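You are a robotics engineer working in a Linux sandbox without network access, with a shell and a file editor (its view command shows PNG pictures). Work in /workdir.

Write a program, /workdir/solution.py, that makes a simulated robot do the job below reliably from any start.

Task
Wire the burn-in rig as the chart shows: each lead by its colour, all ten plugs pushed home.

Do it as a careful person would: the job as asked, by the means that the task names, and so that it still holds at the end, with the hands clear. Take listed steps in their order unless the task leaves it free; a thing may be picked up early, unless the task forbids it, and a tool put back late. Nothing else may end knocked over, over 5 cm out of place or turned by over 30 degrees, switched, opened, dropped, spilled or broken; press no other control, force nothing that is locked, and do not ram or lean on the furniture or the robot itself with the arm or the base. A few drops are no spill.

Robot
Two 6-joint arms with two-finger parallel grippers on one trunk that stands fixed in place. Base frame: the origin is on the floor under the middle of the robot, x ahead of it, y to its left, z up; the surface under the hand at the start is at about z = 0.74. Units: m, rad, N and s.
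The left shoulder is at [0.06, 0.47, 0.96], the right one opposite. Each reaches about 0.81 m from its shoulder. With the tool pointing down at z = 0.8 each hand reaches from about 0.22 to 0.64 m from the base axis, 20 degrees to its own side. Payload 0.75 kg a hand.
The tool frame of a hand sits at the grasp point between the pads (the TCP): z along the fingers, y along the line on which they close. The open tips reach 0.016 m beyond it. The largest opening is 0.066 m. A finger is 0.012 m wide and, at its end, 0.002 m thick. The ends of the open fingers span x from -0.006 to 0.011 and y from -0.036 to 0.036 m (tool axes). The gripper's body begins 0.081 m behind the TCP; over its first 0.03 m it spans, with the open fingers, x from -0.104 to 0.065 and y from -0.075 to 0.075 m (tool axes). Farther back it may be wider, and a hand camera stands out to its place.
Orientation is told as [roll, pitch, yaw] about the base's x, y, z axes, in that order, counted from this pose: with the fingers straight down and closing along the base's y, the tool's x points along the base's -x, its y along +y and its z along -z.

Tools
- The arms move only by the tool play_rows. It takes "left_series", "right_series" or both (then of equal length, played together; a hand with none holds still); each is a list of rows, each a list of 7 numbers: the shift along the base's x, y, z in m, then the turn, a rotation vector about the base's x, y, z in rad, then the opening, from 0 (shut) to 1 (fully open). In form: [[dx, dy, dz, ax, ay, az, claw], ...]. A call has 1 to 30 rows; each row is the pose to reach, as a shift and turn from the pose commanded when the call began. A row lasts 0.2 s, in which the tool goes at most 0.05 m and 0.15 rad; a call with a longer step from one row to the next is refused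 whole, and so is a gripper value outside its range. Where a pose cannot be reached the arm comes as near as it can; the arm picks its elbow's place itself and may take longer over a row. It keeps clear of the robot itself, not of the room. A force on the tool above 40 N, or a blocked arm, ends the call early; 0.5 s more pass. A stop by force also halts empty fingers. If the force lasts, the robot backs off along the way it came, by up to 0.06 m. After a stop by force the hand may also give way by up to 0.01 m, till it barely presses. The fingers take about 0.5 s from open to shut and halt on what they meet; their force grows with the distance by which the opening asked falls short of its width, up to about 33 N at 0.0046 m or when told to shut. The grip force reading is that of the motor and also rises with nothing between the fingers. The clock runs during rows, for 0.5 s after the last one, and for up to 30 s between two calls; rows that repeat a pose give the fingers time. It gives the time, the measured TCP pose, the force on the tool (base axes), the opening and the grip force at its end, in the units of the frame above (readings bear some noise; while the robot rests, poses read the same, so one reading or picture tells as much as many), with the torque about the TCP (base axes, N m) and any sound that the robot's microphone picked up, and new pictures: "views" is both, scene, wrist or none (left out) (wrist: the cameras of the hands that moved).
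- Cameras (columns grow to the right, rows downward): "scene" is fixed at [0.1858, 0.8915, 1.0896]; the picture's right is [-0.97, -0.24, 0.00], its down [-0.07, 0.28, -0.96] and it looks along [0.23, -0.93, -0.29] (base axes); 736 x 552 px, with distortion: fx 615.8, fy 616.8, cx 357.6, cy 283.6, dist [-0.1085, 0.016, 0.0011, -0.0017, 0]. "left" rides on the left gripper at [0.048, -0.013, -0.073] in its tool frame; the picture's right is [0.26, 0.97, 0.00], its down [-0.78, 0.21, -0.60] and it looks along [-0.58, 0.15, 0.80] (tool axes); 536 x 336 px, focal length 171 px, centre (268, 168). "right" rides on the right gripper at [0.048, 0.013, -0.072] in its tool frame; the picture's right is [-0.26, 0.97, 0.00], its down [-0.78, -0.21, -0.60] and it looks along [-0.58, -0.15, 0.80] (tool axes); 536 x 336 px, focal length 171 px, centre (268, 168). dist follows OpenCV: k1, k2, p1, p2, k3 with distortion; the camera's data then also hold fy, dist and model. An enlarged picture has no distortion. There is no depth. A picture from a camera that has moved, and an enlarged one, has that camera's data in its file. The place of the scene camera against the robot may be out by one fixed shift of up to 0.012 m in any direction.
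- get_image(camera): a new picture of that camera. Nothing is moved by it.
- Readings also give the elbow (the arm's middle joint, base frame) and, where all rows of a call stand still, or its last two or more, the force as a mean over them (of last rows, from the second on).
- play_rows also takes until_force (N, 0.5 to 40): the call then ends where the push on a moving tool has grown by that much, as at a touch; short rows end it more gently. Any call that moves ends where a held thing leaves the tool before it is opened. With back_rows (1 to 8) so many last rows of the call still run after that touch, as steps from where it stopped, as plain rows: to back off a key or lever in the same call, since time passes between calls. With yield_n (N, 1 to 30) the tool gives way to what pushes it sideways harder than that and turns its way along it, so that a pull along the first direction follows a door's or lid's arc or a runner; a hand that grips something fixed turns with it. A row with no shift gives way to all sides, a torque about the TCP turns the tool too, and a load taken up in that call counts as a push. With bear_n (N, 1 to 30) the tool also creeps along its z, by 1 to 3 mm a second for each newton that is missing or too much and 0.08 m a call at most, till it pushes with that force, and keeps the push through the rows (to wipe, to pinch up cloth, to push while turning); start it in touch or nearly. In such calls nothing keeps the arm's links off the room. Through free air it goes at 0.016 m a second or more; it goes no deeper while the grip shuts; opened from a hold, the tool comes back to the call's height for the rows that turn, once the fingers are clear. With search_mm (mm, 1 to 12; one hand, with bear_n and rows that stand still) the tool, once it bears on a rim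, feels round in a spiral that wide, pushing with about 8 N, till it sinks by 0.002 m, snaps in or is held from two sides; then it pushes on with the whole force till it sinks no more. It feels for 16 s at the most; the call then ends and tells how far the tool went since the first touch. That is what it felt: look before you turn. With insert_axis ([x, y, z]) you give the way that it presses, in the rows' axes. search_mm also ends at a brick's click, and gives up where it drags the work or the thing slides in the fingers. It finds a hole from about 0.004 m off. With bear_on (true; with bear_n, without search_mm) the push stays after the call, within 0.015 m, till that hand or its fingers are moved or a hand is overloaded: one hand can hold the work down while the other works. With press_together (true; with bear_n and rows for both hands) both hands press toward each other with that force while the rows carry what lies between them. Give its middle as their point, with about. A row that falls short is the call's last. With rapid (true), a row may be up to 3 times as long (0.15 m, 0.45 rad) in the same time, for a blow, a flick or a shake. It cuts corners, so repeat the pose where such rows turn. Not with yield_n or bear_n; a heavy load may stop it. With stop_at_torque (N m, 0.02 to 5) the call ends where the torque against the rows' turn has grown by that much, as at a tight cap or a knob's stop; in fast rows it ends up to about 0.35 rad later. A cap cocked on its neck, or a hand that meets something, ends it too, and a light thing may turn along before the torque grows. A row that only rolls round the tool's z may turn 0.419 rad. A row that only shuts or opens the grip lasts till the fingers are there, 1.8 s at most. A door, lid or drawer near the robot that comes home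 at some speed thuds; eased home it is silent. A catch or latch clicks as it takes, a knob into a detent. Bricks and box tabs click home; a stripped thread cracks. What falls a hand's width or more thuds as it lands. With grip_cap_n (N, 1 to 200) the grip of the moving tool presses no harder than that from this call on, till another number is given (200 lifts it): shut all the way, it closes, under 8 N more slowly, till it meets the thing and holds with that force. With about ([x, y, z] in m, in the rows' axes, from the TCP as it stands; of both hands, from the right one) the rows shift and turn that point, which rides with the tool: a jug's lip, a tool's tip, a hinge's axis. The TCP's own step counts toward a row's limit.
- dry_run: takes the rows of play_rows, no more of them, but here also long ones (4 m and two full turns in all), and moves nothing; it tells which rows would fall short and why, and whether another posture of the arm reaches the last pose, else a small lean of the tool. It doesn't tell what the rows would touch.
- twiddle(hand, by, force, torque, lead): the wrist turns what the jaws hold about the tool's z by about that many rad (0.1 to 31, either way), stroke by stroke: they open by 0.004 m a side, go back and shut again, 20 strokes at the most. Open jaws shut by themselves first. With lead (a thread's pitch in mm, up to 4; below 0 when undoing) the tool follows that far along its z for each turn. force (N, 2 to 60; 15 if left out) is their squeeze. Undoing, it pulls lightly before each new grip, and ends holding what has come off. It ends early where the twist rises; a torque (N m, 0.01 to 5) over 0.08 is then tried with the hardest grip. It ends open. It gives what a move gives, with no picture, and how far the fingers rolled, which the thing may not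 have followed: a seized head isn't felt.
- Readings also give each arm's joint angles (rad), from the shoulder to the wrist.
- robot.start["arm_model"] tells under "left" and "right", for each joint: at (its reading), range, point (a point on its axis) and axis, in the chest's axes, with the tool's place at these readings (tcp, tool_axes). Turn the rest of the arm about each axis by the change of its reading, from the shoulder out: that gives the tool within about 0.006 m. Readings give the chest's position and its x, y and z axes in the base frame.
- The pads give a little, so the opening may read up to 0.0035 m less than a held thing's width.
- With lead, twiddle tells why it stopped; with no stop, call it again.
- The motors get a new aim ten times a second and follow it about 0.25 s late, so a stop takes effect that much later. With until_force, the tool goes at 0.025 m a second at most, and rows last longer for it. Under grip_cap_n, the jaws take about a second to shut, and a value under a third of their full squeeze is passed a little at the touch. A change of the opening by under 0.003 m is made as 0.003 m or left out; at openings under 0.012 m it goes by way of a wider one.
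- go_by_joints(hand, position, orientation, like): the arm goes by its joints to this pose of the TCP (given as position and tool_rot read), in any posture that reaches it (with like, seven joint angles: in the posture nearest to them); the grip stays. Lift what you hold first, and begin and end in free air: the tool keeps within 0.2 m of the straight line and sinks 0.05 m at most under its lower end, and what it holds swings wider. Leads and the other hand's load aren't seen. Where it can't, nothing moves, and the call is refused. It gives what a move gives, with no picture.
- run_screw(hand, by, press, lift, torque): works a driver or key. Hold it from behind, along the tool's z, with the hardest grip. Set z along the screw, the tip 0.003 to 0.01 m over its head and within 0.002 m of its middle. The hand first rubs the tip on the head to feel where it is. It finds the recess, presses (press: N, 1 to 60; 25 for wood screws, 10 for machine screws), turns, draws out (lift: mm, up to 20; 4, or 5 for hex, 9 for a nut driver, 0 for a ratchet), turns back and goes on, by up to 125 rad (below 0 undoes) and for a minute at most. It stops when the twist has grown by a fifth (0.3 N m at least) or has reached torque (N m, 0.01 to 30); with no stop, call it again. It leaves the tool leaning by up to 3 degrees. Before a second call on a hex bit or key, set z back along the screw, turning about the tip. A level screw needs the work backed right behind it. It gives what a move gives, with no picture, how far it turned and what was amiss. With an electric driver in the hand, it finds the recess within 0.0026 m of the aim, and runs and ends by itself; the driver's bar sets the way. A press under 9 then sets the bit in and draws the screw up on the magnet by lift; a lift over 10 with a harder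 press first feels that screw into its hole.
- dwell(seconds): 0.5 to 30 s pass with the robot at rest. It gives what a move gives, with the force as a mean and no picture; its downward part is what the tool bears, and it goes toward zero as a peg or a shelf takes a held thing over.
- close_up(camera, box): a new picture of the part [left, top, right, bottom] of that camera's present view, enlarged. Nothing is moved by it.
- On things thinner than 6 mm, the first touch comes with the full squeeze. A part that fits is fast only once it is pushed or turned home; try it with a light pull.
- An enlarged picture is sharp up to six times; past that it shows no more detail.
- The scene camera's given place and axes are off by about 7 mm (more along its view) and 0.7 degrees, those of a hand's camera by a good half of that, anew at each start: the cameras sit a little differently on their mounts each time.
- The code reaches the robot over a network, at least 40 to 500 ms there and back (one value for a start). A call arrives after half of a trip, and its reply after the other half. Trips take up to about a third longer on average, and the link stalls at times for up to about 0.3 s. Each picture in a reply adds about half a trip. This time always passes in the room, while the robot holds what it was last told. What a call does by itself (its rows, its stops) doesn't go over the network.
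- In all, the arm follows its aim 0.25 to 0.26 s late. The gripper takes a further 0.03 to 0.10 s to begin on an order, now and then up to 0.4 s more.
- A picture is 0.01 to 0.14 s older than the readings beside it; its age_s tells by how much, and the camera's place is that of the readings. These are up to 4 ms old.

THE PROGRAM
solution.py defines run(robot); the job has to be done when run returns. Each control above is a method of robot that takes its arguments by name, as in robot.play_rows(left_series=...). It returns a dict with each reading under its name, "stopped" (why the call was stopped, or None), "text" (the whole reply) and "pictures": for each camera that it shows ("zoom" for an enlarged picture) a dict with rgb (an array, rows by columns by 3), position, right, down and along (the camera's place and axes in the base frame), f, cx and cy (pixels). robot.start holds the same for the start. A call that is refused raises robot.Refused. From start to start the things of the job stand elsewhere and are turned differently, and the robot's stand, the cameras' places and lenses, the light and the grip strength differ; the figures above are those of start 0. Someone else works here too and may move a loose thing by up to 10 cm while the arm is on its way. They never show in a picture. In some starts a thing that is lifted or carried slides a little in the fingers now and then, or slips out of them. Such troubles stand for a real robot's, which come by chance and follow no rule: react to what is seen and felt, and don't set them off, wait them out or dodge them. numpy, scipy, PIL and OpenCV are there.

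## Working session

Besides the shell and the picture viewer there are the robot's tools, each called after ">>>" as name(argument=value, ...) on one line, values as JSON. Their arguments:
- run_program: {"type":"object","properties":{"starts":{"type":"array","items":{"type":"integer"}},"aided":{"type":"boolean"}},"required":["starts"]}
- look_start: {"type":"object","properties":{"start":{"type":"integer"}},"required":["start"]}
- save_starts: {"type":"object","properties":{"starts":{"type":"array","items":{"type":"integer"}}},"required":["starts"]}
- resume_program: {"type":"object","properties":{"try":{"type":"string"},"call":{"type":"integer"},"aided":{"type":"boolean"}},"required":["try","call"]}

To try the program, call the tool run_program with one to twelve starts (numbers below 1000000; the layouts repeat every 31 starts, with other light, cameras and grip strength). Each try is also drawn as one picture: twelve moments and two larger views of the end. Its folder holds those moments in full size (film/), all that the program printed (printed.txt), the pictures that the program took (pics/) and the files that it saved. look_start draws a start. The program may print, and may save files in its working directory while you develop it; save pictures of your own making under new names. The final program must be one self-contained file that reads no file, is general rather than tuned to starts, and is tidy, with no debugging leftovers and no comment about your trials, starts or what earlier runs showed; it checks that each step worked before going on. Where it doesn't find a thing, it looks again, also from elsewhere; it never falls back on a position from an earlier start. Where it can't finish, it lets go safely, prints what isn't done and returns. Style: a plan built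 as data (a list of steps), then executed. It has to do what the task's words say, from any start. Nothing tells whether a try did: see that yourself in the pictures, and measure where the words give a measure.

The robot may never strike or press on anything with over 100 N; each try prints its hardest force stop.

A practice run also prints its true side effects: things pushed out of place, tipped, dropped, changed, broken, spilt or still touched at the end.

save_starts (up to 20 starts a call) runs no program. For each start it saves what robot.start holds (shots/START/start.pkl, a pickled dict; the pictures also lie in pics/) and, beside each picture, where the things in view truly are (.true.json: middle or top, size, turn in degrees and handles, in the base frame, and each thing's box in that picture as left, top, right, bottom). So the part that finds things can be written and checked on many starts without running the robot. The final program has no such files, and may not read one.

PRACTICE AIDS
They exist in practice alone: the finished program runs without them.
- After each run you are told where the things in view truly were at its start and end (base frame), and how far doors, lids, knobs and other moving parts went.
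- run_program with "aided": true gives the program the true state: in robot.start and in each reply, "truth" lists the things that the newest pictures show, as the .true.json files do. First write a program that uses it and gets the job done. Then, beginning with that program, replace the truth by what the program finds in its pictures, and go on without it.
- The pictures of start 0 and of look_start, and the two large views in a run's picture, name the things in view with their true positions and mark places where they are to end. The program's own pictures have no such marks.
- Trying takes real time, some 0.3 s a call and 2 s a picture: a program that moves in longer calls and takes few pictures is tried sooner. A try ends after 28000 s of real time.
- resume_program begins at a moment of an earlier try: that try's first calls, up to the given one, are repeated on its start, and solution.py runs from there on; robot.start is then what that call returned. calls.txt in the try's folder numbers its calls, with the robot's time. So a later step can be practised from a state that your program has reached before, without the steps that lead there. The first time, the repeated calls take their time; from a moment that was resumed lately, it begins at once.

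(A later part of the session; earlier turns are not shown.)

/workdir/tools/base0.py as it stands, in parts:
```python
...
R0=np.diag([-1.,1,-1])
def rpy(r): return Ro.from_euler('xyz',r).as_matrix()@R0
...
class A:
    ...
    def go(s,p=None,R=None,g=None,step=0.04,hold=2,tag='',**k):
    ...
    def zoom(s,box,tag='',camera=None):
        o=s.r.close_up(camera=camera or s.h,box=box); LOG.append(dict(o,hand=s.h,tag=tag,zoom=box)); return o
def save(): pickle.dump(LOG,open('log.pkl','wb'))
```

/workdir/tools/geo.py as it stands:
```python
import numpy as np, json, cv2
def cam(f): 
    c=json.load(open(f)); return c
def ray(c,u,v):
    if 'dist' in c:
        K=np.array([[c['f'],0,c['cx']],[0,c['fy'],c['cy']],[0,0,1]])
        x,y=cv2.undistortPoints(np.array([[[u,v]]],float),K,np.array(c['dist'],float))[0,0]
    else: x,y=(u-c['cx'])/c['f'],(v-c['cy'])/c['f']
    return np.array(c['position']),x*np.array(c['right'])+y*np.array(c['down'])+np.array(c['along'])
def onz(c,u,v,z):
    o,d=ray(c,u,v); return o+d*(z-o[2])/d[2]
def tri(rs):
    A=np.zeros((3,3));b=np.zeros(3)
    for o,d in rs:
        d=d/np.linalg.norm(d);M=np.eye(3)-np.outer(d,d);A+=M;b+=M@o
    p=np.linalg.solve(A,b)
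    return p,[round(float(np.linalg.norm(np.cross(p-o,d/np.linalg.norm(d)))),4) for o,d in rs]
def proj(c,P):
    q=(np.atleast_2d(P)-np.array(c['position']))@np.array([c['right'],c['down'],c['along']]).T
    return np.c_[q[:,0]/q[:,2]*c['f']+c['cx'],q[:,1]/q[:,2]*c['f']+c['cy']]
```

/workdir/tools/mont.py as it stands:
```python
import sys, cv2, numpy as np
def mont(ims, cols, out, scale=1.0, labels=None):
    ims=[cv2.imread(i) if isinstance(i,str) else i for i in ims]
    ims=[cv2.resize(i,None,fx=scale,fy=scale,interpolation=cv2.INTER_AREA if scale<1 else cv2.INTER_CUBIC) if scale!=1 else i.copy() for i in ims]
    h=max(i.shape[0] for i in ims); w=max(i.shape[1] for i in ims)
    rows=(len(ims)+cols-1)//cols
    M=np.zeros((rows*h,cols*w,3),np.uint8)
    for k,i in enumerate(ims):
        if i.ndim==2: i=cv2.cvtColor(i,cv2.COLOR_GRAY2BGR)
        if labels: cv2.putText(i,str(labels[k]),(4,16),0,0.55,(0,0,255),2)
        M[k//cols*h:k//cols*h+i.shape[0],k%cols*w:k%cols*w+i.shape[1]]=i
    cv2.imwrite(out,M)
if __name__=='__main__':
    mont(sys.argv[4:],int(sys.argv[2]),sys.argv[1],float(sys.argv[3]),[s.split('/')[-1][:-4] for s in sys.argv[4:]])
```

>>> run_program(starts=[0])

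```text
start 0: the program ran to its end; ended at 51 s after 47 calls; force stops 0; side effects: none; picture: runs/006_start0/film.png
truly, at the start (base frame, m): red lead middle [0.349, 0.078, 0.743]; red plug middle [0.357, 0.35, 0.746], turned -1.0 degrees; red plug middle [0.342, -0.193, 0.746], turned 179.0 degrees; yellow lead middle [0.492, 0.168, 0.743]; yellow plug middle [0.496, 0.4, 0.746], turned -1.0 degrees; yellow plug middle [0.487, -0.063, 0.746], turned 179.0 degrees; green lead middle [0.279, -0.013, 0.743]; green plug middle [0.296, 0.258, 0.746], turned -4.0 degrees; green plug middle [0.262, -0.284, 0.746], turned 176.0 degrees; blue lead middle [0.445, -0.116, 0.743]; blue plug middle [0.463, 0.155, 0.746], turned -4.0 degrees; blue plug middle [0.427, -0.387, 0.746], turned 176.0 degrees; white lead middle [0.406, 0.089, 0.742]; white plug middle [0.444, 0.444, 0.746], turned -6.0 degrees; white plug middle [0.367, -0.266, 0.746], turned 174.0 degrees
truly, at the end (base frame, m): red lead middle [0.349, 0.078, 0.743]; red plug middle [0.357, 0.35, 0.746], turned -1.0 degrees; red plug middle [0.342, -0.193, 0.746], turned 179.0 degrees; yellow lead middle [0.492, 0.168, 0.743]; yellow plug middle [0.496, 0.4, 0.746], turned -1.0 degrees; yellow plug middle [0.487, -0.063, 0.746], turned 179.0 degrees; green lead middle [0.279, -0.013, 0.743]; green plug middle [0.296, 0.258, 0.746], turned -4.0 degrees; green plug middle [0.262, -0.284, 0.746], turned 176.0 degrees; blue lead middle [0.445, -0.116, 0.743]; blue plug middle [0.463, 0.155, 0.746], turned -4.0 degrees; blue plug middle [0.427, -0.387, 0.746], turned 176.0 degrees; white lead middle [0.406, 0.089, 0.742]; white plug middle [0.444, 0.444, 0.746], turned -6.0 degrees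; white plug middle [0.367, -0.266, 0.746], turned 174.0 degrees; wiring chart middle [0.849, -0.057, 0.873], turned -91.0 degrees
-0.06, 0.02] gap 0.0659 0.1 stop None []
 l t 15.3 cmd [0.45  0.251 0.8  ] pos [0.4452, 0.2545, 0.8031] rot [0.0, -0.499, -0.009] F [-1.63, 1.21, 1.81] M [0.05, 0.05, 0.05] gap 0.0659 0.1 stop None []
 l t 17.8 cmd [0.5   0.251 0.88 ] pos [0.4918, 0.2528, 0.8687] rot [0.014, -0.474, -0.018] F [-0.21, -0.26, -2.94] M [-0.04, -0.07, 0.01] gap 0.0659 0.0 stop None []
 l t 20.1 cmd [0.45  0.143 0.8  ] pos [0.4442, 0.1481, 0.7996] rot [0.007, -0.495, -0.014] F [-3.32, 3.14, 1.45] M [-0.04, 0.04, -0.03] gap 0.0659 0.0 stop None []
 l t 22.5 cmd [0.5   0.143 0.88 ] pos [0.4917, 0.147, 0.8636] rot [0.024, -0.475, -0.019] F [0.15, -0.32, -2.83] M [-0.03, -0.07, 0.01] gap 0.0659 0.1 stop None []
 l t 24.6 cmd [0.45  0.073 0.8  ] pos [0.4448, 0.0779, 0.7984] rot [0.01, -0.494, -0.016] F [-3.7, 4.63, 1.45] M [0.04, 0.06, 0.0] gap 0.0659 0.0 stop None []
 l t 27.1 cmd [0.5   0.073 0.88 ] pos [0.4941, 0.0773, 0.862] rot [0.028, -0.478, -0.023] F [-0.22, -0.29, -2.3] M [-0.04, -0.05, 0.01] gap 0.0659 0.0 stop None []
 l t 29.2 cmd [0.45  0.013 0.8  ] pos [0.4452, 0.0179, 0.7961] rot [0.014, -0.494, -0.018] F [-3.89, 6.11, 1.35] M [0.05, 0.07, 0.02] gap 0.0659 0.1 stop None []
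 l t 31.6 cmd [0.5   0.013 0.88 ] pos [0.4953, 0.0164, 0.8749] rot [0.011, -0.496, -0.014] F [-5.6, 7.83, 0.54] M [-0.05, -0.07, 0.03] gap 0.0659 0.0 stop None []
 l t 35.4 cmd [0.3  0.35 1.  ] pos [0.2977, 0.3488, 1.0014] rot [-0.004, 0.002, -0.009] F [3.17, -2.35, 0.78] M [0.03, -0.06, 0.01] gap 0.0659 0.0 stop None []
 r t 38.9 cmd [ 0.45  -0.033  0.8  ] pos [0.4462, -0.0408, 0.7972] rot [-0.003, -0.494, 0.009] F [-2.82, -5.31, 1.46] M [0.04, 0.03, 0.01] gap 0.0659 0.0 stop None []
 r t 41.3 cmd [ 0.5   -0.033  0.88 ] pos [0.4951, -0.0363, 0.8762] rot [-0.005, -0.494, 0.009] F [-5.1, -6.74, 0.38] M [0.05, -0.04, 0.0] gap 0.0659 0.1 stop None []
 r t 43.6 cmd [ 0.45  -0.143  0.8  ] pos [0.4445, -0.1461, 0.7921] rot [-0.016, -0.487, 0.021] F [3.62, 4.47, -3.2] M [-0.1, 0.03, -0.01] gap 0.0659 0.0 stop None []
 r t 46.1 cmd [ 0.5   -0.143  0.88 ] pos [0.4932, -0.1474, 0.8664] rot [-0.017, -0.476, 0.015] F [0.03, 0.25, -2.98] M [0.09, -0.09, -0.03] gap 0.0659 0.1 stop None []
 r t 48.4 cmd [ 0.45  -0.253  0.8  ] pos [0.4451, -0.2554, 0.796] rot [-0.005, -0.489, 0.016] F [4.05, 2.95, -3.33] M [-0.1, 0.06, 0.02] gap 0.0659 0.0 stop None []
 r t 50.8 cmd [ 0.5   -0.253  0.88 ] pos [0.4924, -0.2555, 0.87] rot [-0.008, -0.474, 0.014] F [0.1, 0.23, -3.01] M [0.06, -0.08, -0.01] gap 0.0659 0.0 stop None []
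```

```bash
cd /workdir; python3 -c "
import sys,glob,cv2; sys.path.insert(0,'tools')
from mont import mont
F=sorted(glob.glob('runs/006_start0/pics/*.png'))[3:]
print([f[-12:-4] for f in F])
ims=[cv2.rotate(cv2.imread(f),cv2.ROTATE_180) for f in F]
lab=[f.split('/')[-1][:-4] for f in F]
idx=[i for i in range(len(F)) if i%5 in (1,2,4)]
mont([ims[i] for i in idx[:12]],3,'v/a.png',1.2,[lab[i] for i in idx[:12]])
mont([ims[i] for i in idx[12:]],3,'v/b.png',1.1,[lab[i] for i in idx[12:]])
"
```

```text
['002_left', '004_zoom', '005_zoom', '006_left', '007_zoom', '008_left', '009_zoom', '011_zoom', '012_left', '013_zoom', '014_left', '015_zoom', '016_zoom', '018_left', '019_zoom', '020_left', '021_zoom', '022_zoom', '023_left', '025_zoom', '026_left', '027_zoom', '028_zoom', '029_left', '030_zoom', '031_left', '033_zoom', '034_zoom', '035_left', '036_zoom', '39_right', '040_zoom', '041_zoom', '42_right', '044_zoom', '45_right', '046_zoom', '047_zoom', '48_right', '049_zoom', '51_right', '052_zoom', '053_zoom', '54_right', '055_zoom']
```

View /workdir/v/a.png

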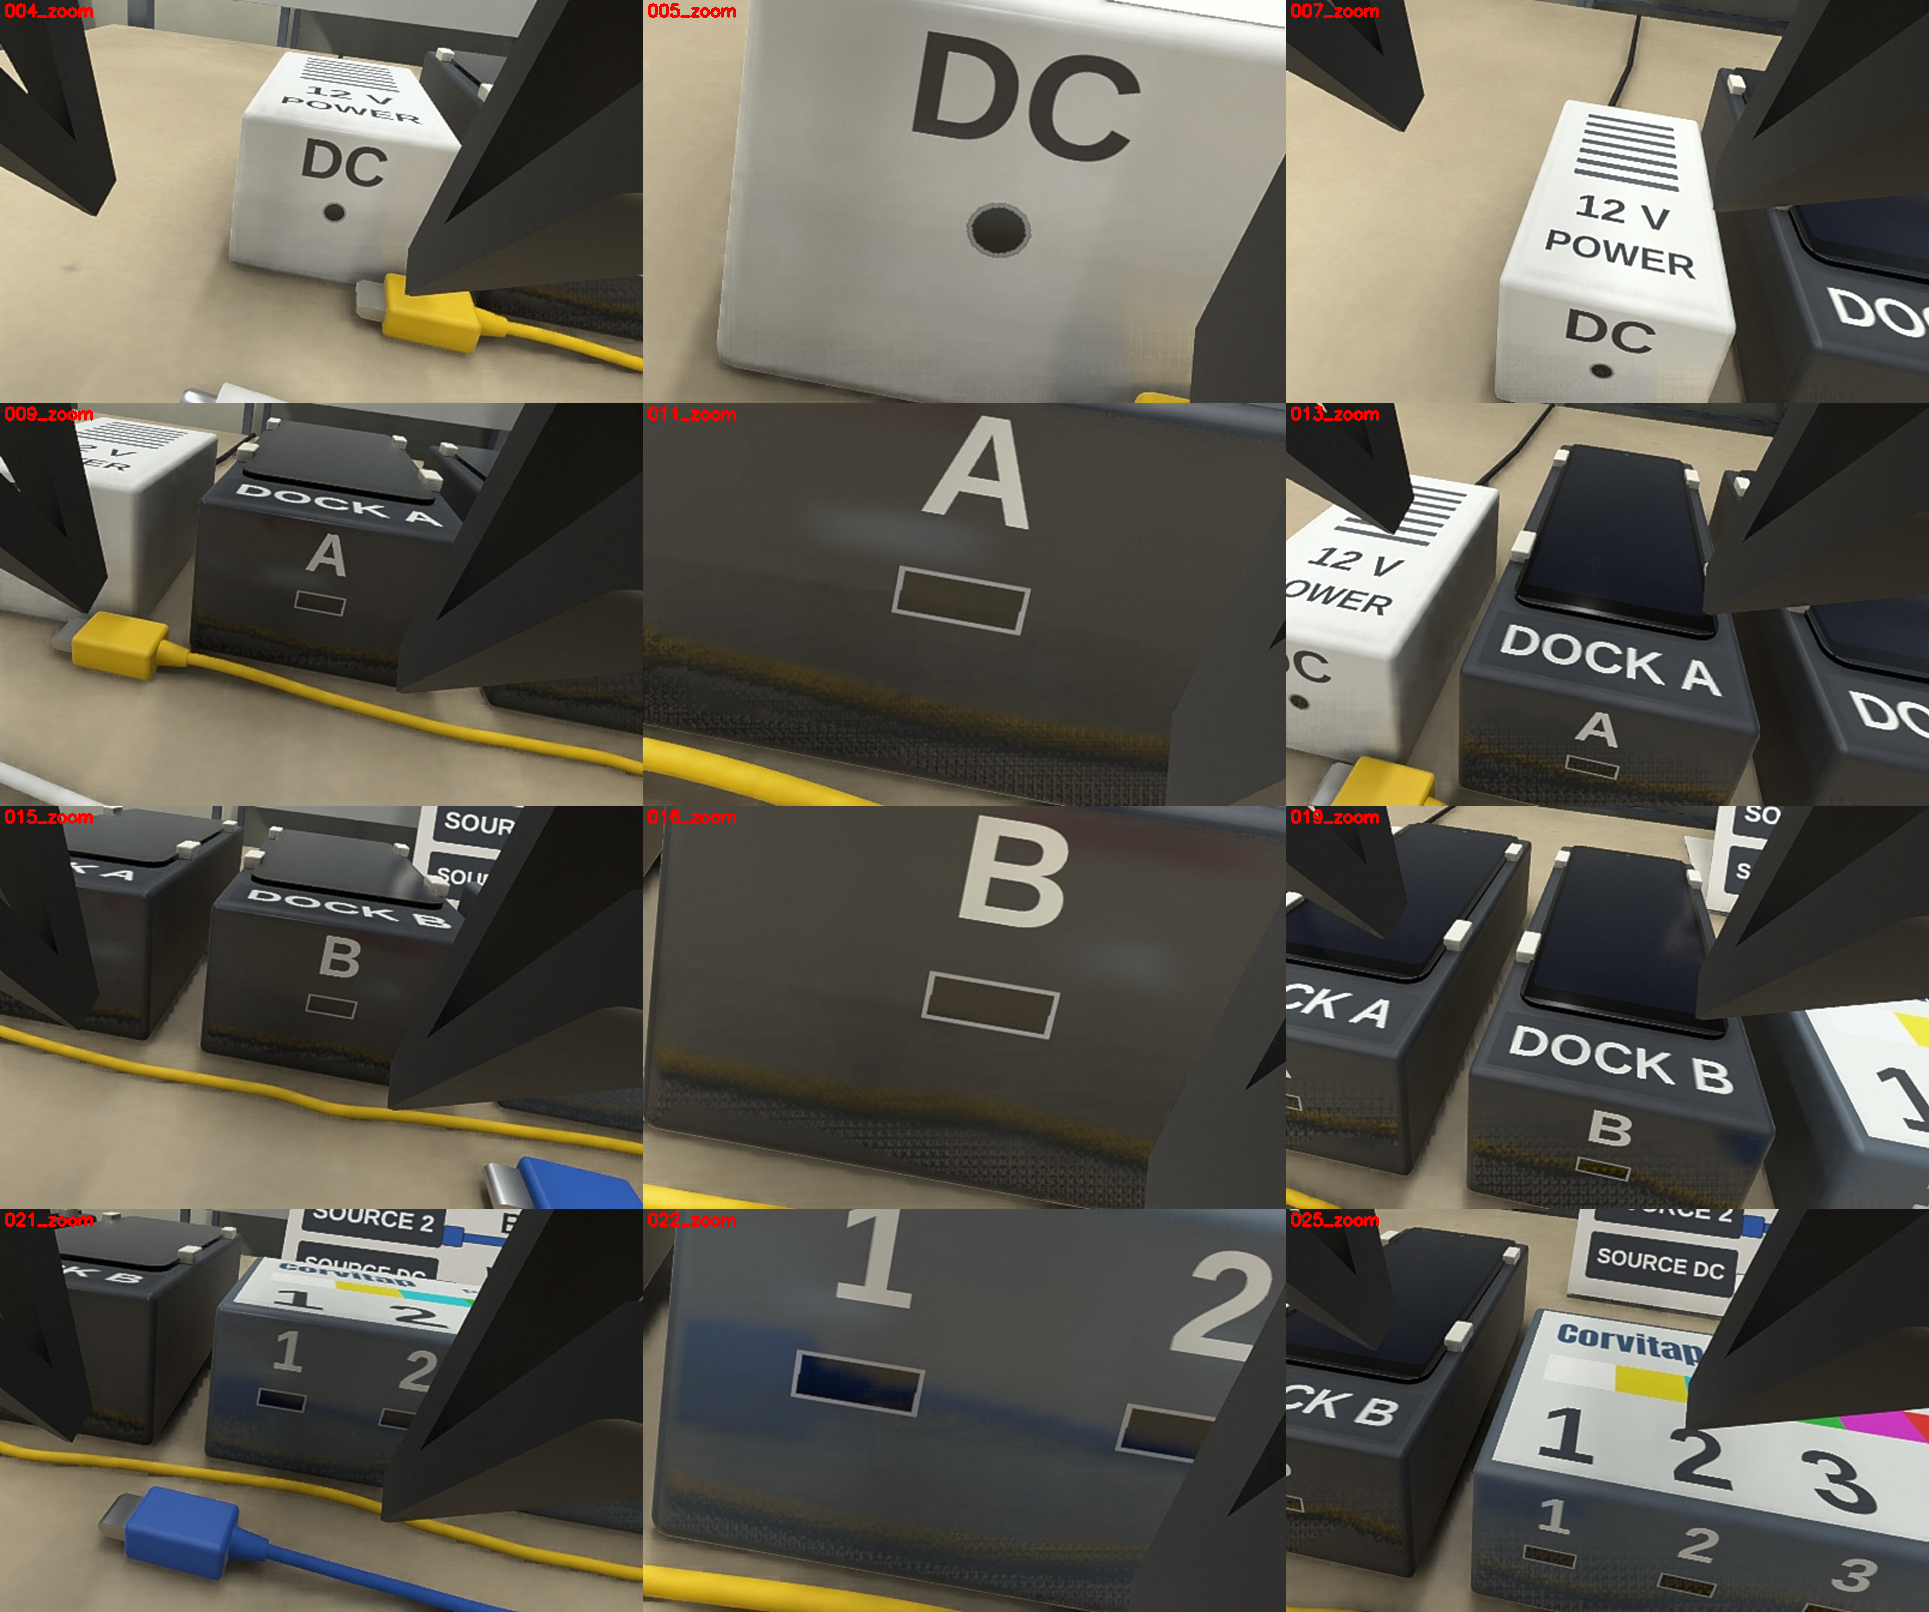

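View /workdir/v/b.png

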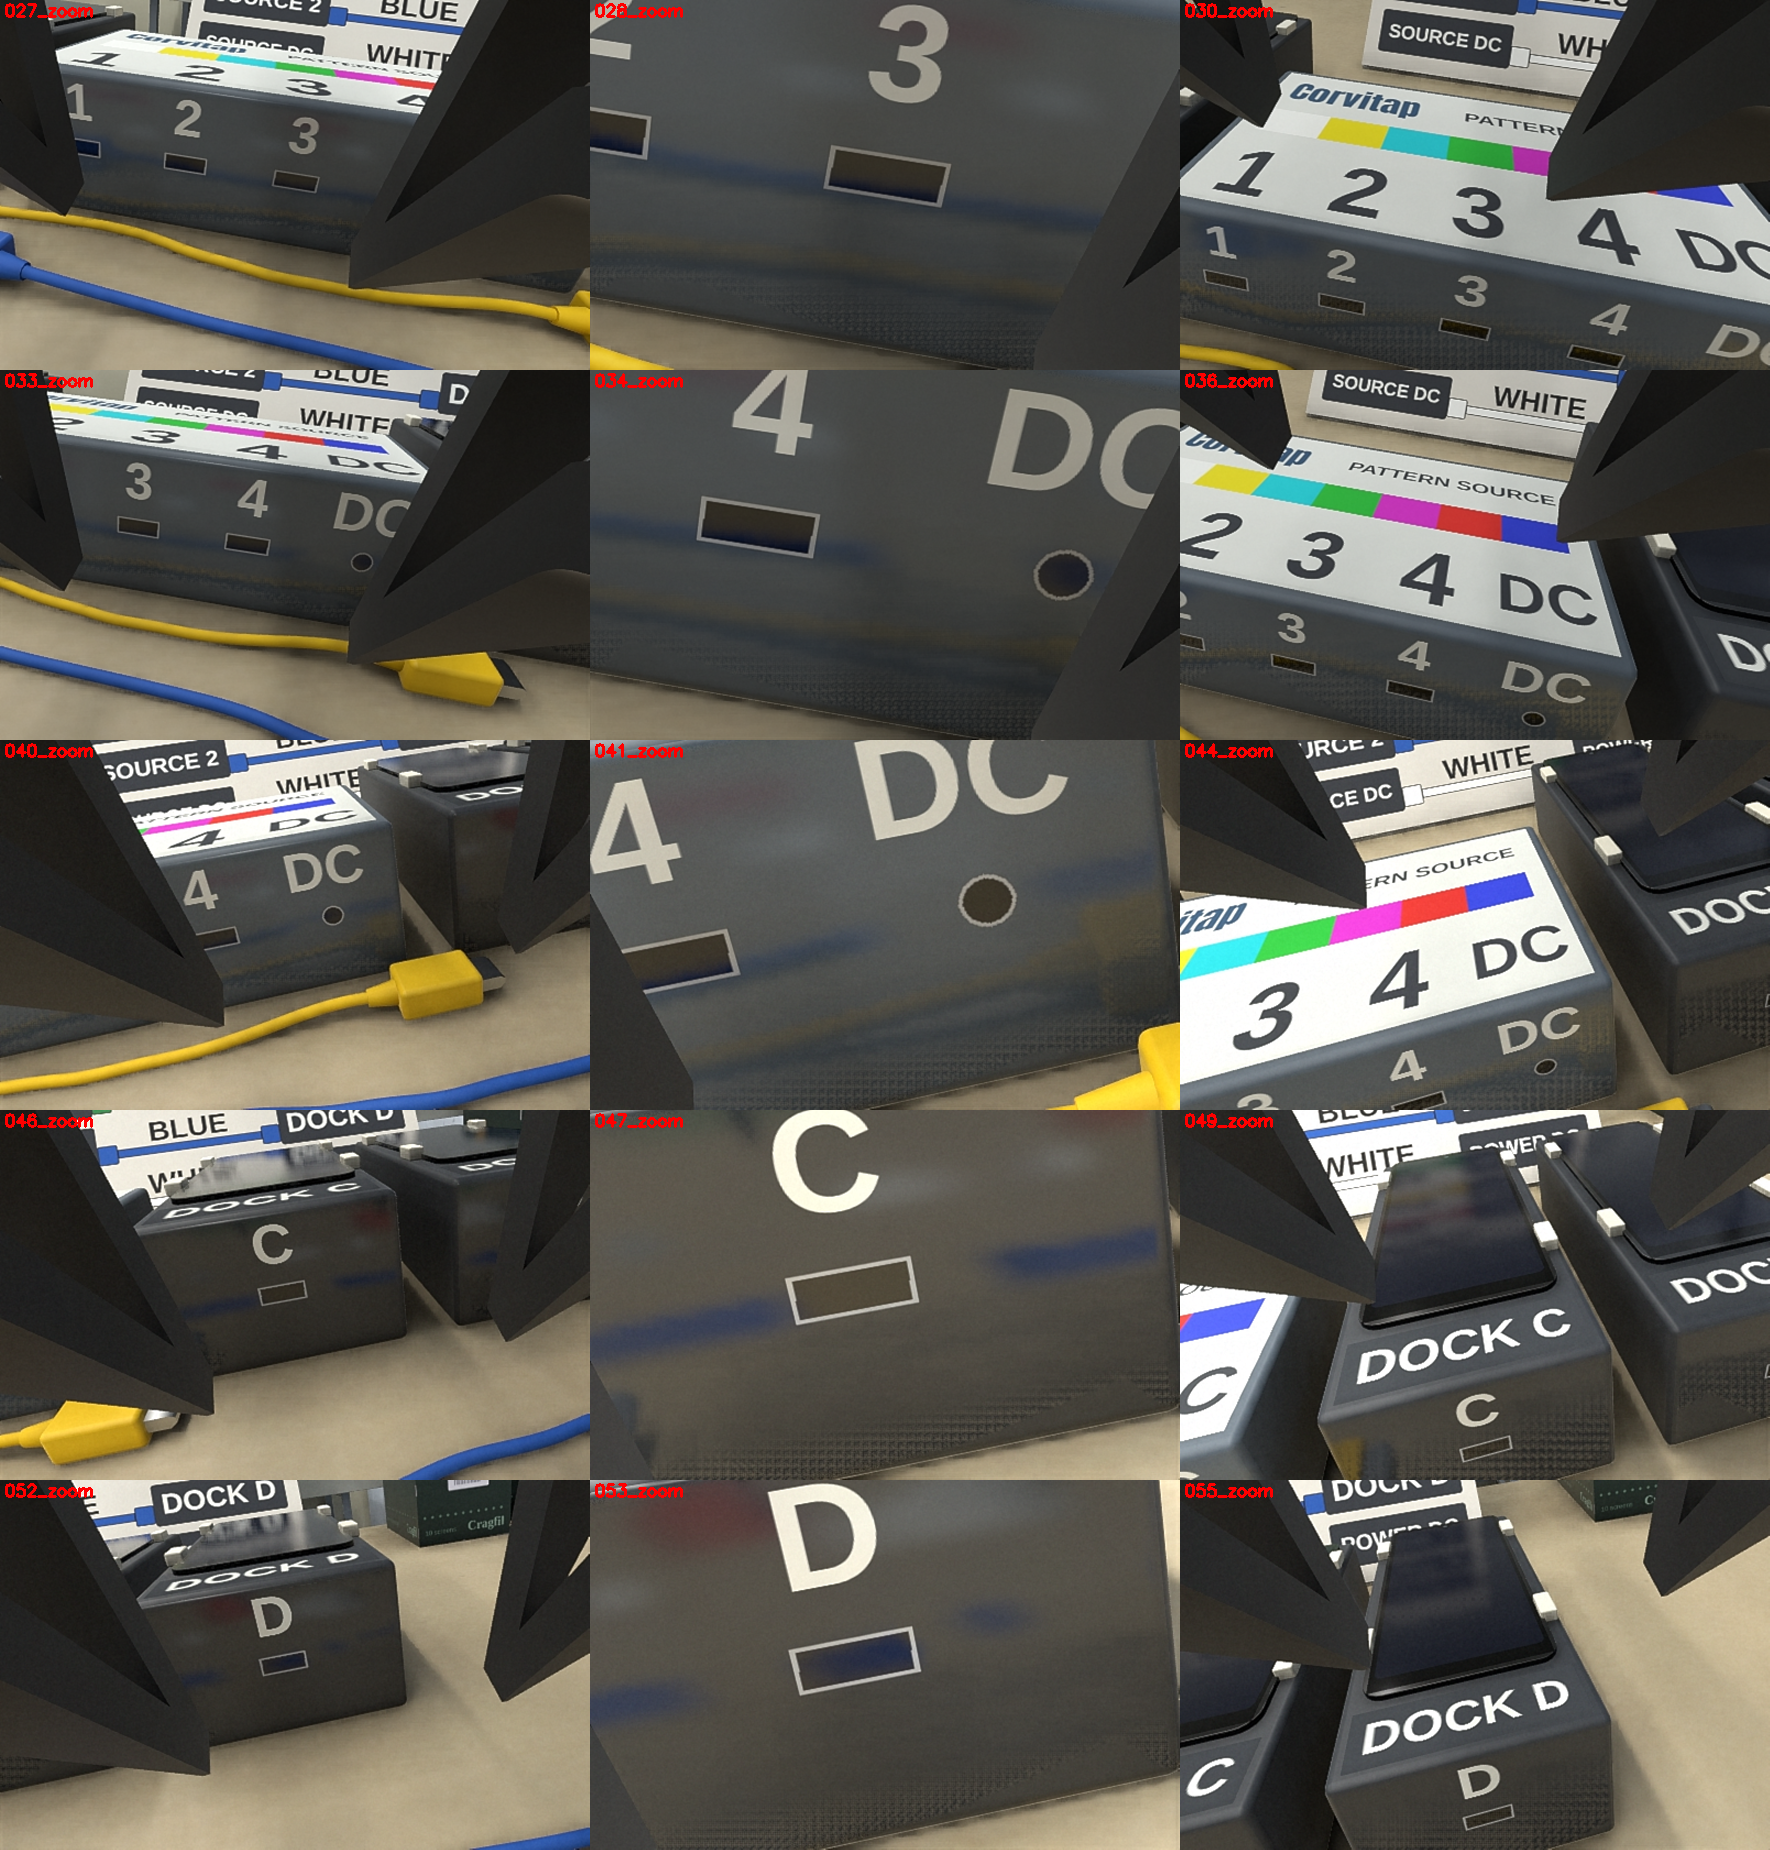

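```bash
cd /workdir; cat tools/base0.py > solution.py; cat >> solution.py <<'E'
def ypr(yaw,pitch,roll=0): return Ro.from_euler('ZYX',[yaw,-pitch,roll]).as_matrix()@R0
def run(robot):
    L=A(robot,'left'); Rr=A(robot,'right')
    rng=np.random.default_rng(1)
    Rr.go([0.3,-0.4,1.0],rpy([0,0,0]))
    def look(a,pt,half):
        c=a.o['pictures'][a.h]; q=np.array([c['right'],c['down'],c['along']])@(np.array(pt)-c['position'])
        u,v=q[0]/q[2]*c['f']+c['cx'],q[1]/q[2]*c['f']+c['cy']
        hh=half*336/536
        u=np.clip(u,half,536-half); v=np.clip(v,hh,336-hh)
        a.zoom([float(u-half),float(v-hh),float(u+half),float(v+hh)])
    for a,sg,ys in ((L,1,np.arange(0.48,-0.02,-0.035)),(Rr,-1,np.arange(-0.32,0.03,0.035))):
        for y in ys:
            for x,z,p in ((0.43,0.83,0.45),(0.47,0.86,0.2 if abs(y)>0.1 else 0.4),(0.40,0.93,0.3)):
                a.go([x+rng.uniform(-.01,.01),y+rng.uniform(-.01,.01),z],ypr(rng.uniform(-.3,.3),p),views='wrist',hold=3)
                look(a,[0.525,y,0.785],120 if z<0.9 else 90)
        for i in range(24):
            y=sg*rng.uniform(0.05,0.45); x=rng.uniform(0.25,0.42)
            a.go([x,y,rng.uniform(0.82,0.88)],ypr(sg*(np.pi/2*(1-2*(i>=16))+rng.uniform(-.4,.4)),rng.uniform(0,0.5)),views='wrist',hold=3) if i!=16 else a.go([x,y,0.86],ypr(0,0),views='wrist')
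        a.go([0.3,sg*0.3,0.9],rpy([0,0,0]))
        a.go([0.3,sg*0.4,1.0],rpy([0,0,0]))
    save()
E
```

```text
(no output)
```

>>> run_program(starts=[0])

```text
start 0: the program ran to its end; ended at 311 s after 203 calls; force stops 0; side effects: none; picture: runs/007_start0/film.png
truly, at the start (base frame, m): red lead middle [0.349, 0.078, 0.743]; red plug middle [0.357, 0.35, 0.746], turned -1.0 degrees; red plug middle [0.342, -0.193, 0.746], turned 179.0 degrees; yellow lead middle [0.492, 0.168, 0.743]; yellow plug middle [0.496, 0.4, 0.746], turned -1.0 degrees; yellow plug middle [0.487, -0.063, 0.746], turned 179.0 degrees; green lead middle [0.279, -0.013, 0.743]; green plug middle [0.296, 0.258, 0.746], turned -4.0 degrees; green plug middle [0.262, -0.284, 0.746], turned 176.0 degrees; blue lead middle [0.445, -0.116, 0.743]; blue plug middle [0.463, 0.155, 0.746], turned -4.0 degrees; blue plug middle [0.427, -0.387, 0.746], turned 176.0 degrees; white lead middle [0.406, 0.089, 0.742]; white plug middle [0.444, 0.444, 0.746], turned -6.0 degrees; white plug middle [0.367, -0.266, 0.746], turned 174.0 degrees
truly, at the end (base frame, m): red lead middle [0.349, 0.078, 0.743]; red plug middle [0.357, 0.35, 0.746], turned -1.0 degrees; red plug middle [0.342, -0.193, 0.746], turned 179.0 degrees; yellow lead middle [0.492, 0.168, 0.743]; yellow plug middle [0.496, 0.4, 0.746], turned -1.0 degrees; yellow plug middle [0.487, -0.063, 0.746], turned 179.0 degrees; green lead middle [0.279, -0.013, 0.743]; green plug middle [0.296, 0.258, 0.746], turned -4.0 degrees; green plug middle [0.262, -0.284, 0.746], turned 176.0 degrees; blue lead middle [0.445, -0.116, 0.743]; blue plug middle [0.463, 0.155, 0.746], turned -4.0 degrees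; blue plug middle [0.427, -0.387, 0.746], turned 176.0 degrees; white lead middle [0.406, 0.089, 0.742]; white plug middle [0.444, 0.444, 0.746], turned -6.0 degrees; white plug middle [0.367, -0.266, 0.746], turned 174.0 degrees
372] pos [0.2954, -0.24, 0.8368] rot [0.007, -0.519, -1.92] F [3.43, 3.6, -2.37] M [0.04, -0.01, 0.1] gap 0.0659 0.1 stop None []
 r t 276.8 cmd [ 0.2974 -0.3085  0.8627] pos [0.2954, -0.3087, 0.8664] rot [0.005, -0.187, -1.348] F [2.93, 3.09, -1.27] M [-0.1, 0.02, -0.05] gap 0.0659 0.1 stop None []
 r t 279.2 cmd [ 0.3182 -0.2667  0.8411] pos [0.3127, -0.2701, 0.8452] rot [0.016, -0.115, -1.937] F [-3.2, -2.51, 1.09] M [-0.07, 0.02, 0.11] gap 0.0659 0.0 stop None []
 r t 281.8 cmd [ 0.2566 -0.2955  0.8255] pos [0.2563, -0.296, 0.8332] rot [0.019, -0.504, -1.348] F [0.61, 0.29, 1.39] M [0.02, -0.04, -0.07] gap 0.0659 0.0 stop None []
 r t 284.0 cmd [ 0.3976 -0.3406  0.823 ] pos [0.3922, -0.3439, 0.8277] rot [0.007, -0.243, -1.717] F [-3.71, -2.0, 1.24] M [-0.01, -0.02, -0.03] gap 0.0659 0.1 stop None []
 r t 287.9 cmd [ 0.3704 -0.2166  0.86  ] pos [0.3658, -0.2215, 0.8607] rot [0.005, 0.007, -0.007] F [-3.34, -2.76, -0.55] M [0.01, -0.04, -0.06] gap 0.0659 0.1 stop None []
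 r t 291.7 cmd [ 0.3373 -0.1733  0.8356] pos [0.3348, -0.1765, 0.8392] rot [0.033, -0.267, 1.648] F [-1.29, -0.98, 1.61] M [-0.03, 0.05, -0.02] gap 0.0659 0.0 stop None []
 r t 293.5 cmd [ 0.297  -0.1132  0.8452] pos [0.2952, -0.1171, 0.8436] rot [0.04, -0.388, 1.59] F [2.86, 2.44, -1.56] M [-0.04, -0.02, 0.11] gap 0.0659 0.0 stop None []
 r t 296.1 cmd [ 0.3456 -0.3072  0.8722] pos [0.3439, -0.3085, 0.8728] rot [0.042, -0.059, 1.811] F [3.99, 1.84, -1.69] M [0.06, -0.05, 0.01] gap 0.0659 0.1 stop None []
 r t 298.3 cmd [ 0.2733 -0.2075  0.8534] pos [0.2704, -0.2124, 0.8575] rot [0.03, -0.064, 1.511] F [-1.07, -1.54, 0.82] M [-0.02, 0.08, 0.04] gap 0.0659 0.0 stop None []
 r t 300.5 cmd [ 0.3446 -0.3364  0.8454] pos [0.3434, -0.3363, 0.8513] rot [0.026, -0.433, 1.236] F [1.47, 0.69, 0.76] M [-0.05, -0.04, -0.05] gap 0.0659 0.1 stop None []
 r t 303.1 cmd [ 0.2783 -0.1384  0.8749] pos [0.2759, -0.1438, 0.8771] rot [0.033, -0.377, 1.841] F [-2.74, -3.57, 0.14] M [0.02, -0.05, 0.03] gap 0.0659 0.1 stop None []
 r t 305.8 cmd [ 0.3114 -0.175   0.8532] pos [0.3083, -0.1804, 0.8559] rot [0.029, 0.005, 1.232] F [-2.78, -3.89, 0.54] M [0.07, 0.02, 0.04] gap 0.0659 0.1 stop None []
 r t 308.8 cmd [ 0.3 -0.3  0.9] pos [0.2988, -0.2995, 0.9031] rot [0.012, 0.006, 0.014] F [3.74, 2.33, -0.71] M [0.05, -0.06, 0.03] gap 0.0659 0.1 stop None []
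 r t 310.7 cmd [ 0.3 -0.4  1. ] pos [0.2956, -0.3998, 1.001] rot [0.01, 0.021, -0.002] F [0.06, 0.12, -2.66] M [0.04, -0.07, -0.07] gap 0.0659 0.0 stop None []
```

```bash
cd /workdir; cat > tools/sfm.py <<'E'
import sys,pickle,cv2,numpy as np,time
from scipy.spatial.transform import Rotation as Ro
from scipy.optimize import least_squares
from scipy.sparse import lil_matrix
np.set_printoptions(precision=4,suppress=True,linewidth=200)
def load(run):
    L=pickle.load(open(run+'/log.pkl','rb')); st=[]; ims=[]
    for e in L:
        P=e.get('pictures') or {}
        h=e['hand']
        if h in P:
            c=P[h]; st.append(dict(hand=h,R=Ro.from_matrix(np.array([c['right'],c['down'],c['along']]).T).as_matrix(),p=np.array(c['position']),q=np.array(e[h+'_joint angles']),tcp=np.array(e[h+'_position']),rot=e[h+'_tool_rot'],cmd_p=e.get('cmd_p'),cmd_R=e.get('cmd_R'),F=e.get(h+'_mean force')))
            ims.append(dict(s=len(st)-1,rgb=c['rgb'],f=c['f'],cx=c['cx'],cy=c['cy'],zoom=False))
        if 'zoom' in P:
            c=P['zoom']; ims.append(dict(s=len(st)-1,rgb=c['rgb'],f=c['f'],cx=c['cx'],cy=c['cy'],zoom=True))
    return st,ims
if __name__=='__main__':
    st,ims=load('runs/007_start0')
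    print(len(st),len(ims))
    sift=cv2.SIFT_create(contrastThreshold=0.03,enable_precise_upscale=True)
    # rectified on front and top planes
    planes={'front':(np.array([0.52,0.52,0.80]),np.array([0,-1.,0]),np.array([0,0,-1.]),0.86,0.06),'top':(np.array([0.66,0.52,0.795]),np.array([0,-1.,0]),np.array([-1.,0,0]),0.86,0.16)}
    feats=[]
    res=0.0004
    for k,im in enumerate(ims):
        if not im['zoom']: feats.append({}); continue
        s=st[im['s']]; g=cv2.cvtColor(im['rgb'],cv2.COLOR_RGB2GRAY); F={}
        for n,(o,a,b,w,h) in planes.items():
            K=np.array([[im['f'],0,im['cx']-.5],[0,im['f'],im['cy']-.5],[0,0,1]])
            H=K@s['R'].T@np.c_[a*res,b*res,o-s['p']-b*0.02]
            W=cv2.warpPerspective(g,H,(int(w/res),int((h+.04)/res)),flags=cv2.INTER_CUBIC|cv2.WARP_INVERSE_MAP)
            M=cv2.erode(cv2.warpPerspective(np.full_like(g,255),H,W.shape[::-1],flags=cv2.WARP_INVERSE_MAP),np.ones((9,9)))
            kp,d=sift.detectAndCompute(W,M)
            if len(kp)<5: continue
            xy=np.array([p.pt for p in kp]); uv=cv2.perspectiveTransform(xy[None],H)[0]
            F[n]=(xy,(uv-[im['cx']-.5,im['cy']-.5])/im['f'],d,np.array([p.size for p in kp]))
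        feats.append(F)
    par={}
    def find(a):
        while par.setdefault(a,a)!=a: a=par[a]
        return a
    bf=cv2.BFMatcher(); nm=0
    for i in range(len(ims)):
        for j in range(i+1,len(ims)):
            if np.linalg.norm(st[ims[i]['s']]['p']-st[ims[j]['s']]['p'])>0.16: continue
            for n in planes:
                if n not in feats[i] or n not in feats[j]: continue
                a,b=feats[i][n],feats[j][n]
                m=[x for x,y in bf.knnMatch(a[2],b[2],k=2) if x.distance<0.7*y.distance and np.linalg.norm(a[0][x.queryIdx]-b[0][x.trainIdx])<0.03/res]
                if len(m)<8: continue
                A=a[0][[x.queryIdx for x in m]];B=b[0][[x.trainIdx for x in m]]
                H,inl=cv2.findHomography(A,B,cv2.RANSAC,1.5)
                if H is None or inl.sum()<8: continue
                for x,ok in zip(m,inl[:,0]):
                    if ok: par[find((i,n,x.queryIdx))]=find((j,n,x.trainIdx)); nm+=1
    T={}
    for a in list(par): T.setdefault(find(a),[]).append(a)
    tr=[]
    for t in T.values():
        if len({a[0] for a in t})==len(t) and len(t)>=3: tr.append((t[0][1],[(a[0],feats[a[0]][a[1]][1][a[2]]) for a in t]))
    print(nm,len(tr),sum(len(t[1]) for t in tr))
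    pickle.dump(tr,open('v/tracks.pkl','wb'))
E
time python3 tools/sfm.py
```

```text
123 198
36147 2127 12812
real	0m20.404s
user	0m24.716s
sys	0m2.951s
```

```bash
cd /workdir; cat > tools/ba.py <<'E'
import sys; sys.path.insert(0,'tools')
from sfm import *
import scipy.sparse as sp, scipy.sparse.linalg as sl
from geo import tri
st,ims=load('runs/007_start0'); tr=pickle.load(open('v/tracks.pkl','rb'))
R=np.array([s['R'] for s in st]); p=np.array([s['p'] for s in st]); R0=R.copy(); p0=p.copy()
X=[];obs=[]
for k,(n,t) in enumerate(tr):
    x=[]
    for i,uv in t:
        s=ims[i]['s']; d=R[s]@np.r_[uv,1]; 
        x.append(p[s]+d*((0.52-p[s][0])/d[0] if n=='front' else (0.795-p[s][2])/d[2]))
        obs.append((s,k,*uv,ims[i]['f']))
    X.append(np.median(x,0))
X=np.array(X); X0=X.copy(); obs=np.array(obs); si=obs[:,0].astype(int); ki=obs[:,1].astype(int); uv=obs[:,2:4]; f=obs[:,4]
N=len(st);M=len(X)
def skew(v):
    S=np.zeros(v.shape[:-1]+(3,3)); S[...,0,1]=-v[...,2];S[...,0,2]=v[...,1];S[...,1,0]=v[...,2];S[...,1,2]=-v[...,0];S[...,2,0]=-v[...,1];S[...,2,1]=v[...,0];return S
for it in range(30):
    d=X[ki]-p[si]; q=np.einsum('nji,nj->ni',R[si],d)
    r=(q[:,:2]/q[:,2:]-uv)*f[:,None]
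    J=np.zeros((len(q),2,3)); J[:,0,0]=J[:,1,1]=1/q[:,2]; J[:,:,2]=-q[:,:2]/q[:,2:]**2; J*=f[:,None,None]
    JX=np.einsum('nab,ncb->nac',J,R[si]); Jw=JX@skew(d)
    e=np.linalg.norm(r,axis=1); c=max(0.4,10*0.7**it); w=1/np.sqrt(1+(e/c)**2)/0.3
    vals=np.concatenate([Jw,-JX,JX],2)*w[:,None,None]
    cols=np.concatenate([si[:,None]*6+np.arange(6),6*N+ki[:,None]*3+np.arange(3)],1)
    A=sp.csr_matrix((vals.ravel(),(np.repeat(np.arange(2*len(q)),9),np.repeat(cols,2,0).ravel())),shape=(2*len(q),6*N+3*M))
    pw=np.r_[np.tile([1/0.07]*3+[1/0.005]*3,N),np.full(3*M,1/0.3)]
    pr=np.r_[np.c_[Ro.from_matrix(R@R0.transpose(0,2,1)).as_rotvec(),p-p0].ravel(),(X-X0).ravel()]
    dx=-sl.spsolve((A.T@A+sp.diags(pw**2)).tocsc(),A.T@(r*w[:,None]).ravel()+pw**2*pr)
    D=dx[:6*N].reshape(N,6); R=Ro.from_rotvec(D[:,:3]).as_matrix()@R; p=p+D[:,3:]; X=X+dx[6*N:].reshape(M,3)
    if it%5==4: print(it,np.median(e),np.mean(e<1))
cnt=np.bincount(si[e<1],minlength=N)
for s in range(N):
    if cnt[s]: print(s,st[s]['hand'],cnt[s],st[s]['tcp'],np.degrees(Ro.from_matrix(R[s]@R0[s].T).as_rotvec()).round(2),((p[s]-p0[s])*1000).round(1))
pickle.dump((R,p,X,cnt,[t[0] for t in tr]),open('v/ba.pkl','wb'))
im=np.zeros((700,1800,3),np.uint8)
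for x,t in zip(X,tr):
    c=(0,255,0) if t[0]=='front' else (0,128,255)
    cv2.circle(im,(int((0.52-x[1])*2000),int((0.7-x[0])*2000)),1,c,-1)
    cv2.circle(im,(int((0.52-x[1])*2000),int(450+(0.84-x[2])*2000)),1,c,-1)
cv2.imwrite('v/a.png',im)
E
time python3 tools/ba.py
```

```text
4 0.16067743441898172 0.9801748360911645
9 0.1434188549528932 0.9786137995629097
14 0.1323172959893097 0.9757258819856385
19 0.13221846612217938 0.975257571027162
24 0.1321093751261132 0.9751014673743366
29 0.1322114009293549 0.9751014673743366
0 left 82 [0.4282 0.4876 0.8354] [ 1.91 -0.65 -2.46] [-0.7  1.8 -1. ]
1 left 85 [0.4721 0.4774 0.8606] [ 0.57 -0.48 -3.3 ] [-0.7  1.3 -1.6]
2 left 157 [0.4044 0.4769 0.9311] [ 0.83 -0.45 -3.12] [ 0.2  1.1 -0.8]
3 left 98 [0.4193 0.4509 0.8361] [ 1.04 -0.44 -3.11] [-0.3  0.6 -0.2]
4 left 151 [0.4602 0.4486 0.8622] [ 0.42 -0.61 -3.21] [-0.6  1.3 -1.5]
5 left 175 [0.3983 0.4373 0.9308] [ 0.67 -0.55 -3.19] [ 0.5  1.1 -0.6]
6 left 101 [0.4233 0.4074 0.8371] [ 0.4   0.05 -3.45] [-1.2 -0.2  0.3]
7 left 226 [0.4592 0.4094 0.8615] [ 0.06 -0.26 -3.37] [-0.7  0.8 -1. ]
8 left 207 [0.4086 0.4129 0.9305] [ 0.47 -0.35 -3.26] [ 0.3  1.1 -0.2]
9 left 99 [0.4256 0.3693 0.8363] [ 0.32  0.43 -3.42] [-1.6 -0.7  0.1]
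10 left 211 [0.4644 0.3668 0.8605] [ 0.02 -0.35 -3.37] [-0.7  0.8 -0.7]
11 left 252 [0.405 0.379 0.931] [ 0.16 -0.09 -3.42] [-0.4  0.9 -0.3]
12 left 94 [0.4199 0.3428 0.8361] [ 0.5  -0.2  -3.24] [-0.8 -1.4 -0. ]
13 left 254 [0.4551 0.3431 0.8612] [-0.11 -0.24 -3.38] [-0.5  0.4 -0.8]
14 left 350 [0.4006 0.336  0.9298] [ 0.07 -0.05 -3.41] [-0.1  0.3  0.1]
15 left 95 [0.4296 0.307  0.8355] [ 0.19  0.24 -3.58] [-1.7 -0.4  0.2]
16 left 160 [0.4566 0.3113 0.8611] [-0.19 -0.29 -3.38] [-0.6  0.3 -0.5]
17 left 292 [0.4058 0.3002 0.9284] [-0.02 -0.03 -3.42] [-0.1  0.2  0.3]
18 left 100 [0.4221 0.2633 0.8342] [ 0.21  0.5  -3.43] [-2.  -1.   0.7]
19 left 111 [0.4721 0.2792 0.8606] [-0.13 -0.33 -3.3 ] [-0.5 -0.  -0.6]
20 left 231 [0.3955 0.2612 0.9267] [-0.14 -0.05 -3.48] [-0.5  0.6  0.5]
21 left 71 [0.433  0.2405 0.8344] [ 0.33 -0.23 -3.34] [-1.1 -1.1  0.6]
22 left 148 [0.4592 0.2389 0.8596] [-0.38 -0.04 -3.44] [-0.7  0.2  0.1]
23 left 211 [0.4088 0.2294 0.9268] [-0.07 -0.14 -3.38] [-0.2 -0.1  0.6]
24 left 79 [0.436  0.2016 0.8326] [ 0.3   0.3  -3.47] [-1.7 -0.8  1.1]
25 left 149 [0.4547 0.2054 0.8601] [-0.4   0.1  -3.41] [-0.8  0.3  0.5]
26 left 200 [0.406  0.2088 0.9261] [-0.12  0.03 -3.44] [-0.3 -0.1  0.7]
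27 left 127 [0.4251 0.1726 0.835 ] [ 0.24 -0.05 -3.44] [-1.3 -0.9  1.3]
28 left 135 [0.471  0.1582 0.8592] [-0.43  0.01 -3.43] [-0.9  0.1  0.3]
29 left 281 [0.3925 0.1635 0.9242] [-0.19 -0.1  -3.42] [-0.1 -0.1  1.2]
30 left 137 [0.4304 0.129  0.8299] [ 0.22  0.24 -3.43] [-1.5 -1.   1.9]
31 left 201 [0.4559 0.1286 0.8586] [-0.43 -0.14 -3.45] [-0.9  0.1  0.5]
32 left 315 [0.3912 0.1336 0.9232] [-0.17  0.01 -3.4 ] [-0.4 -0.5  1.3]
33 left 174 [0.4313 0.104  0.8288] [ 0.23  0.2  -3.44] [-1.5 -1.   1.7]
34 left 213 [0.4724 0.1006 0.8585] [ 0.06  0.36 -3.48] [-1.2  0.1  1.5]
35 left 383 [0.3972 0.0979 0.9222] [-0.21 -0.09 -3.41] [-0.3 -0.1  1.5]
36 left 188 [0.4365 0.0618 0.8276] [ 0.22  0.06 -3.44] [-1.4 -0.8  2.1]
37 left 268 [0.4565 0.0579 0.8573] [ 0.1   0.39 -3.46] [-1.3 -0.4  1.7]
38 left 373 [0.4041 0.0558 0.9178] [-0.23  0.11 -3.46] [-0.3 -0.1  1.9]
39 left 203 [0.4257 0.0347 0.8282] [ 0.2   0.31 -3.46] [-1.5 -0.8  2.4]
40 left 322 [0.4688 0.0367 0.8564] [ 0.09  0.32 -3.44] [-1.1 -0.   1.6]
41 left 405 [0.3973 0.0254 0.9167] [-0.27  0.12 -3.47] [-0.7 -0.1  2.2]
42 left 124 [ 0.4198 -0.01    0.8266] [ 0.21  0.19 -3.46] [-1.5 -0.7  2.5]
43 left 307 [ 0.4648 -0.0093  0.856 ] [ 0.12  0.25 -3.44] [-1.   0.1  2.1]
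44 left 387 [ 0.4088 -0.0019  0.9133] [-0.28  0.42 -3.49] [-0.8  0.3  2.3]
70 right 40 [ 0.4611 -0.3303  0.8623] [-0.57 -0.67  0.31] [ 1.  -0.1 -0.5]
71 right 29 [ 0.3936 -0.3247  0.9301] [-0.31 -1.04  0.62] [ 0.9 -1.2 -0. ]
73 right 28 [ 0.4702 -0.296   0.861 ] [-0.89 -0.37  0.38] [1.8 0.8 0.2]
74 right 73 [ 0.4086 -0.2822  0.9281] [-0.56 -0.74  0.44] [2.  0.8 0. ]
75 right 49 [ 0.4225 -0.2546  0.8358] [-0.19  0.09  0.87] [1.6 0.3 1.6]
76 right 57 [ 0.4717 -0.2536  0.8607] [-0.66 -0.98  0.54] [ 0.3  0.1 -1.5]
77 right 95 [ 0.4076 -0.2503  0.9271] [-0.55 -0.82  0.52] [ 1.7  0.5 -0.7]
78 right 48 [ 0.4205 -0.2185  0.8357] [-0.31  0.05  0.82] [1.5 0.1 1. ]
79 right 129 [ 0.4672 -0.2155  0.8607] [-0.51 -0.75  0.57] [ 0.9 -0.2 -1.4]
80 right 138 [ 0.4041 -0.2116  0.9265] [-0.17 -0.66  0.57] [ 2.9  0.4 -0.5]
81 right 59 [ 0.4302 -0.1828  0.8315] [-0.11 -0.2   1.03] [ 1.1 -0.5  0.3]
82 right 100 [ 0.4541 -0.192   0.8578] [-0.22 -0.64  0.52] [ 1.9  0.1 -1.4]
83 right 137 [ 0.4027 -0.1731  0.9248] [-0.35 -0.69  0.51] [ 2.5  0.8 -0.6]
84 right 79 [ 0.4335 -0.1594  0.832 ] [-0.18 -0.23  0.92] [ 1.2 -0.2 -0. ]
85 right 124 [ 0.4609 -0.1468  0.8594] [-0.33 -0.67  0.48] [ 1.7  0.2 -2.1]
86 right 159 [ 0.3991 -0.1486  0.924 ] [-0.17 -0.73  0.59] [ 2.1  0.1 -0.9]
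87 right 71 [ 0.4371 -0.1163  0.8317] [ 0.09 -0.56  0.99] [ 1.5  0.2 -1.2]
88 right 129 [ 0.4564 -0.1151  0.8592] [-0.17 -0.84  0.59] [ 1.2 -0.2 -2.4]
89 right 167 [ 0.4006 -0.1161  0.9225] [-0.19 -0.88  0.63] [ 1.6  0.2 -1.6]
90 right 97 [ 0.4364 -0.0772  0.8307] [ 0.03 -0.62  1.  ] [ 0.8 -0.3 -1.6]
91 right 158 [ 0.4568 -0.0867  0.8597] [-0.16 -0.76  0.84] [ 0.9 -0.1 -1.8]
92 right 186 [ 0.3907 -0.0702  0.9179] [-0.24 -0.92  0.63] [ 1.  -0.3 -2.1]
93 right 126 [ 0.423  -0.049   0.8332] [ 0.06 -0.66  0.94] [ 0.8 -0.2 -1.8]
94 right 209 [ 0.4565 -0.0524  0.8581] [-0.23 -0.89  0.73] [ 0.7 -0.4 -2.1]
95 right 317 [ 0.396  -0.0414  0.9191] [-0.05 -0.86  0.55] [ 1.8  0.7 -2.1]
96 right 156 [ 0.424  -0.0154  0.8278] [ 0.09 -0.71  0.9 ] [ 0.8  0.2 -1.7]
97 right 280 [ 0.4724 -0.0175  0.8566] [-0.04 -0.81  0.65] [ 1.5  0.6 -2.4]
98 right 321 [ 0.4059 -0.0139  0.9157] [-0.07 -0.92  0.51] [ 1.4  0.6 -2.6]
real	0m47.274s
user	0m45.489s
sys	0m1.942s
```

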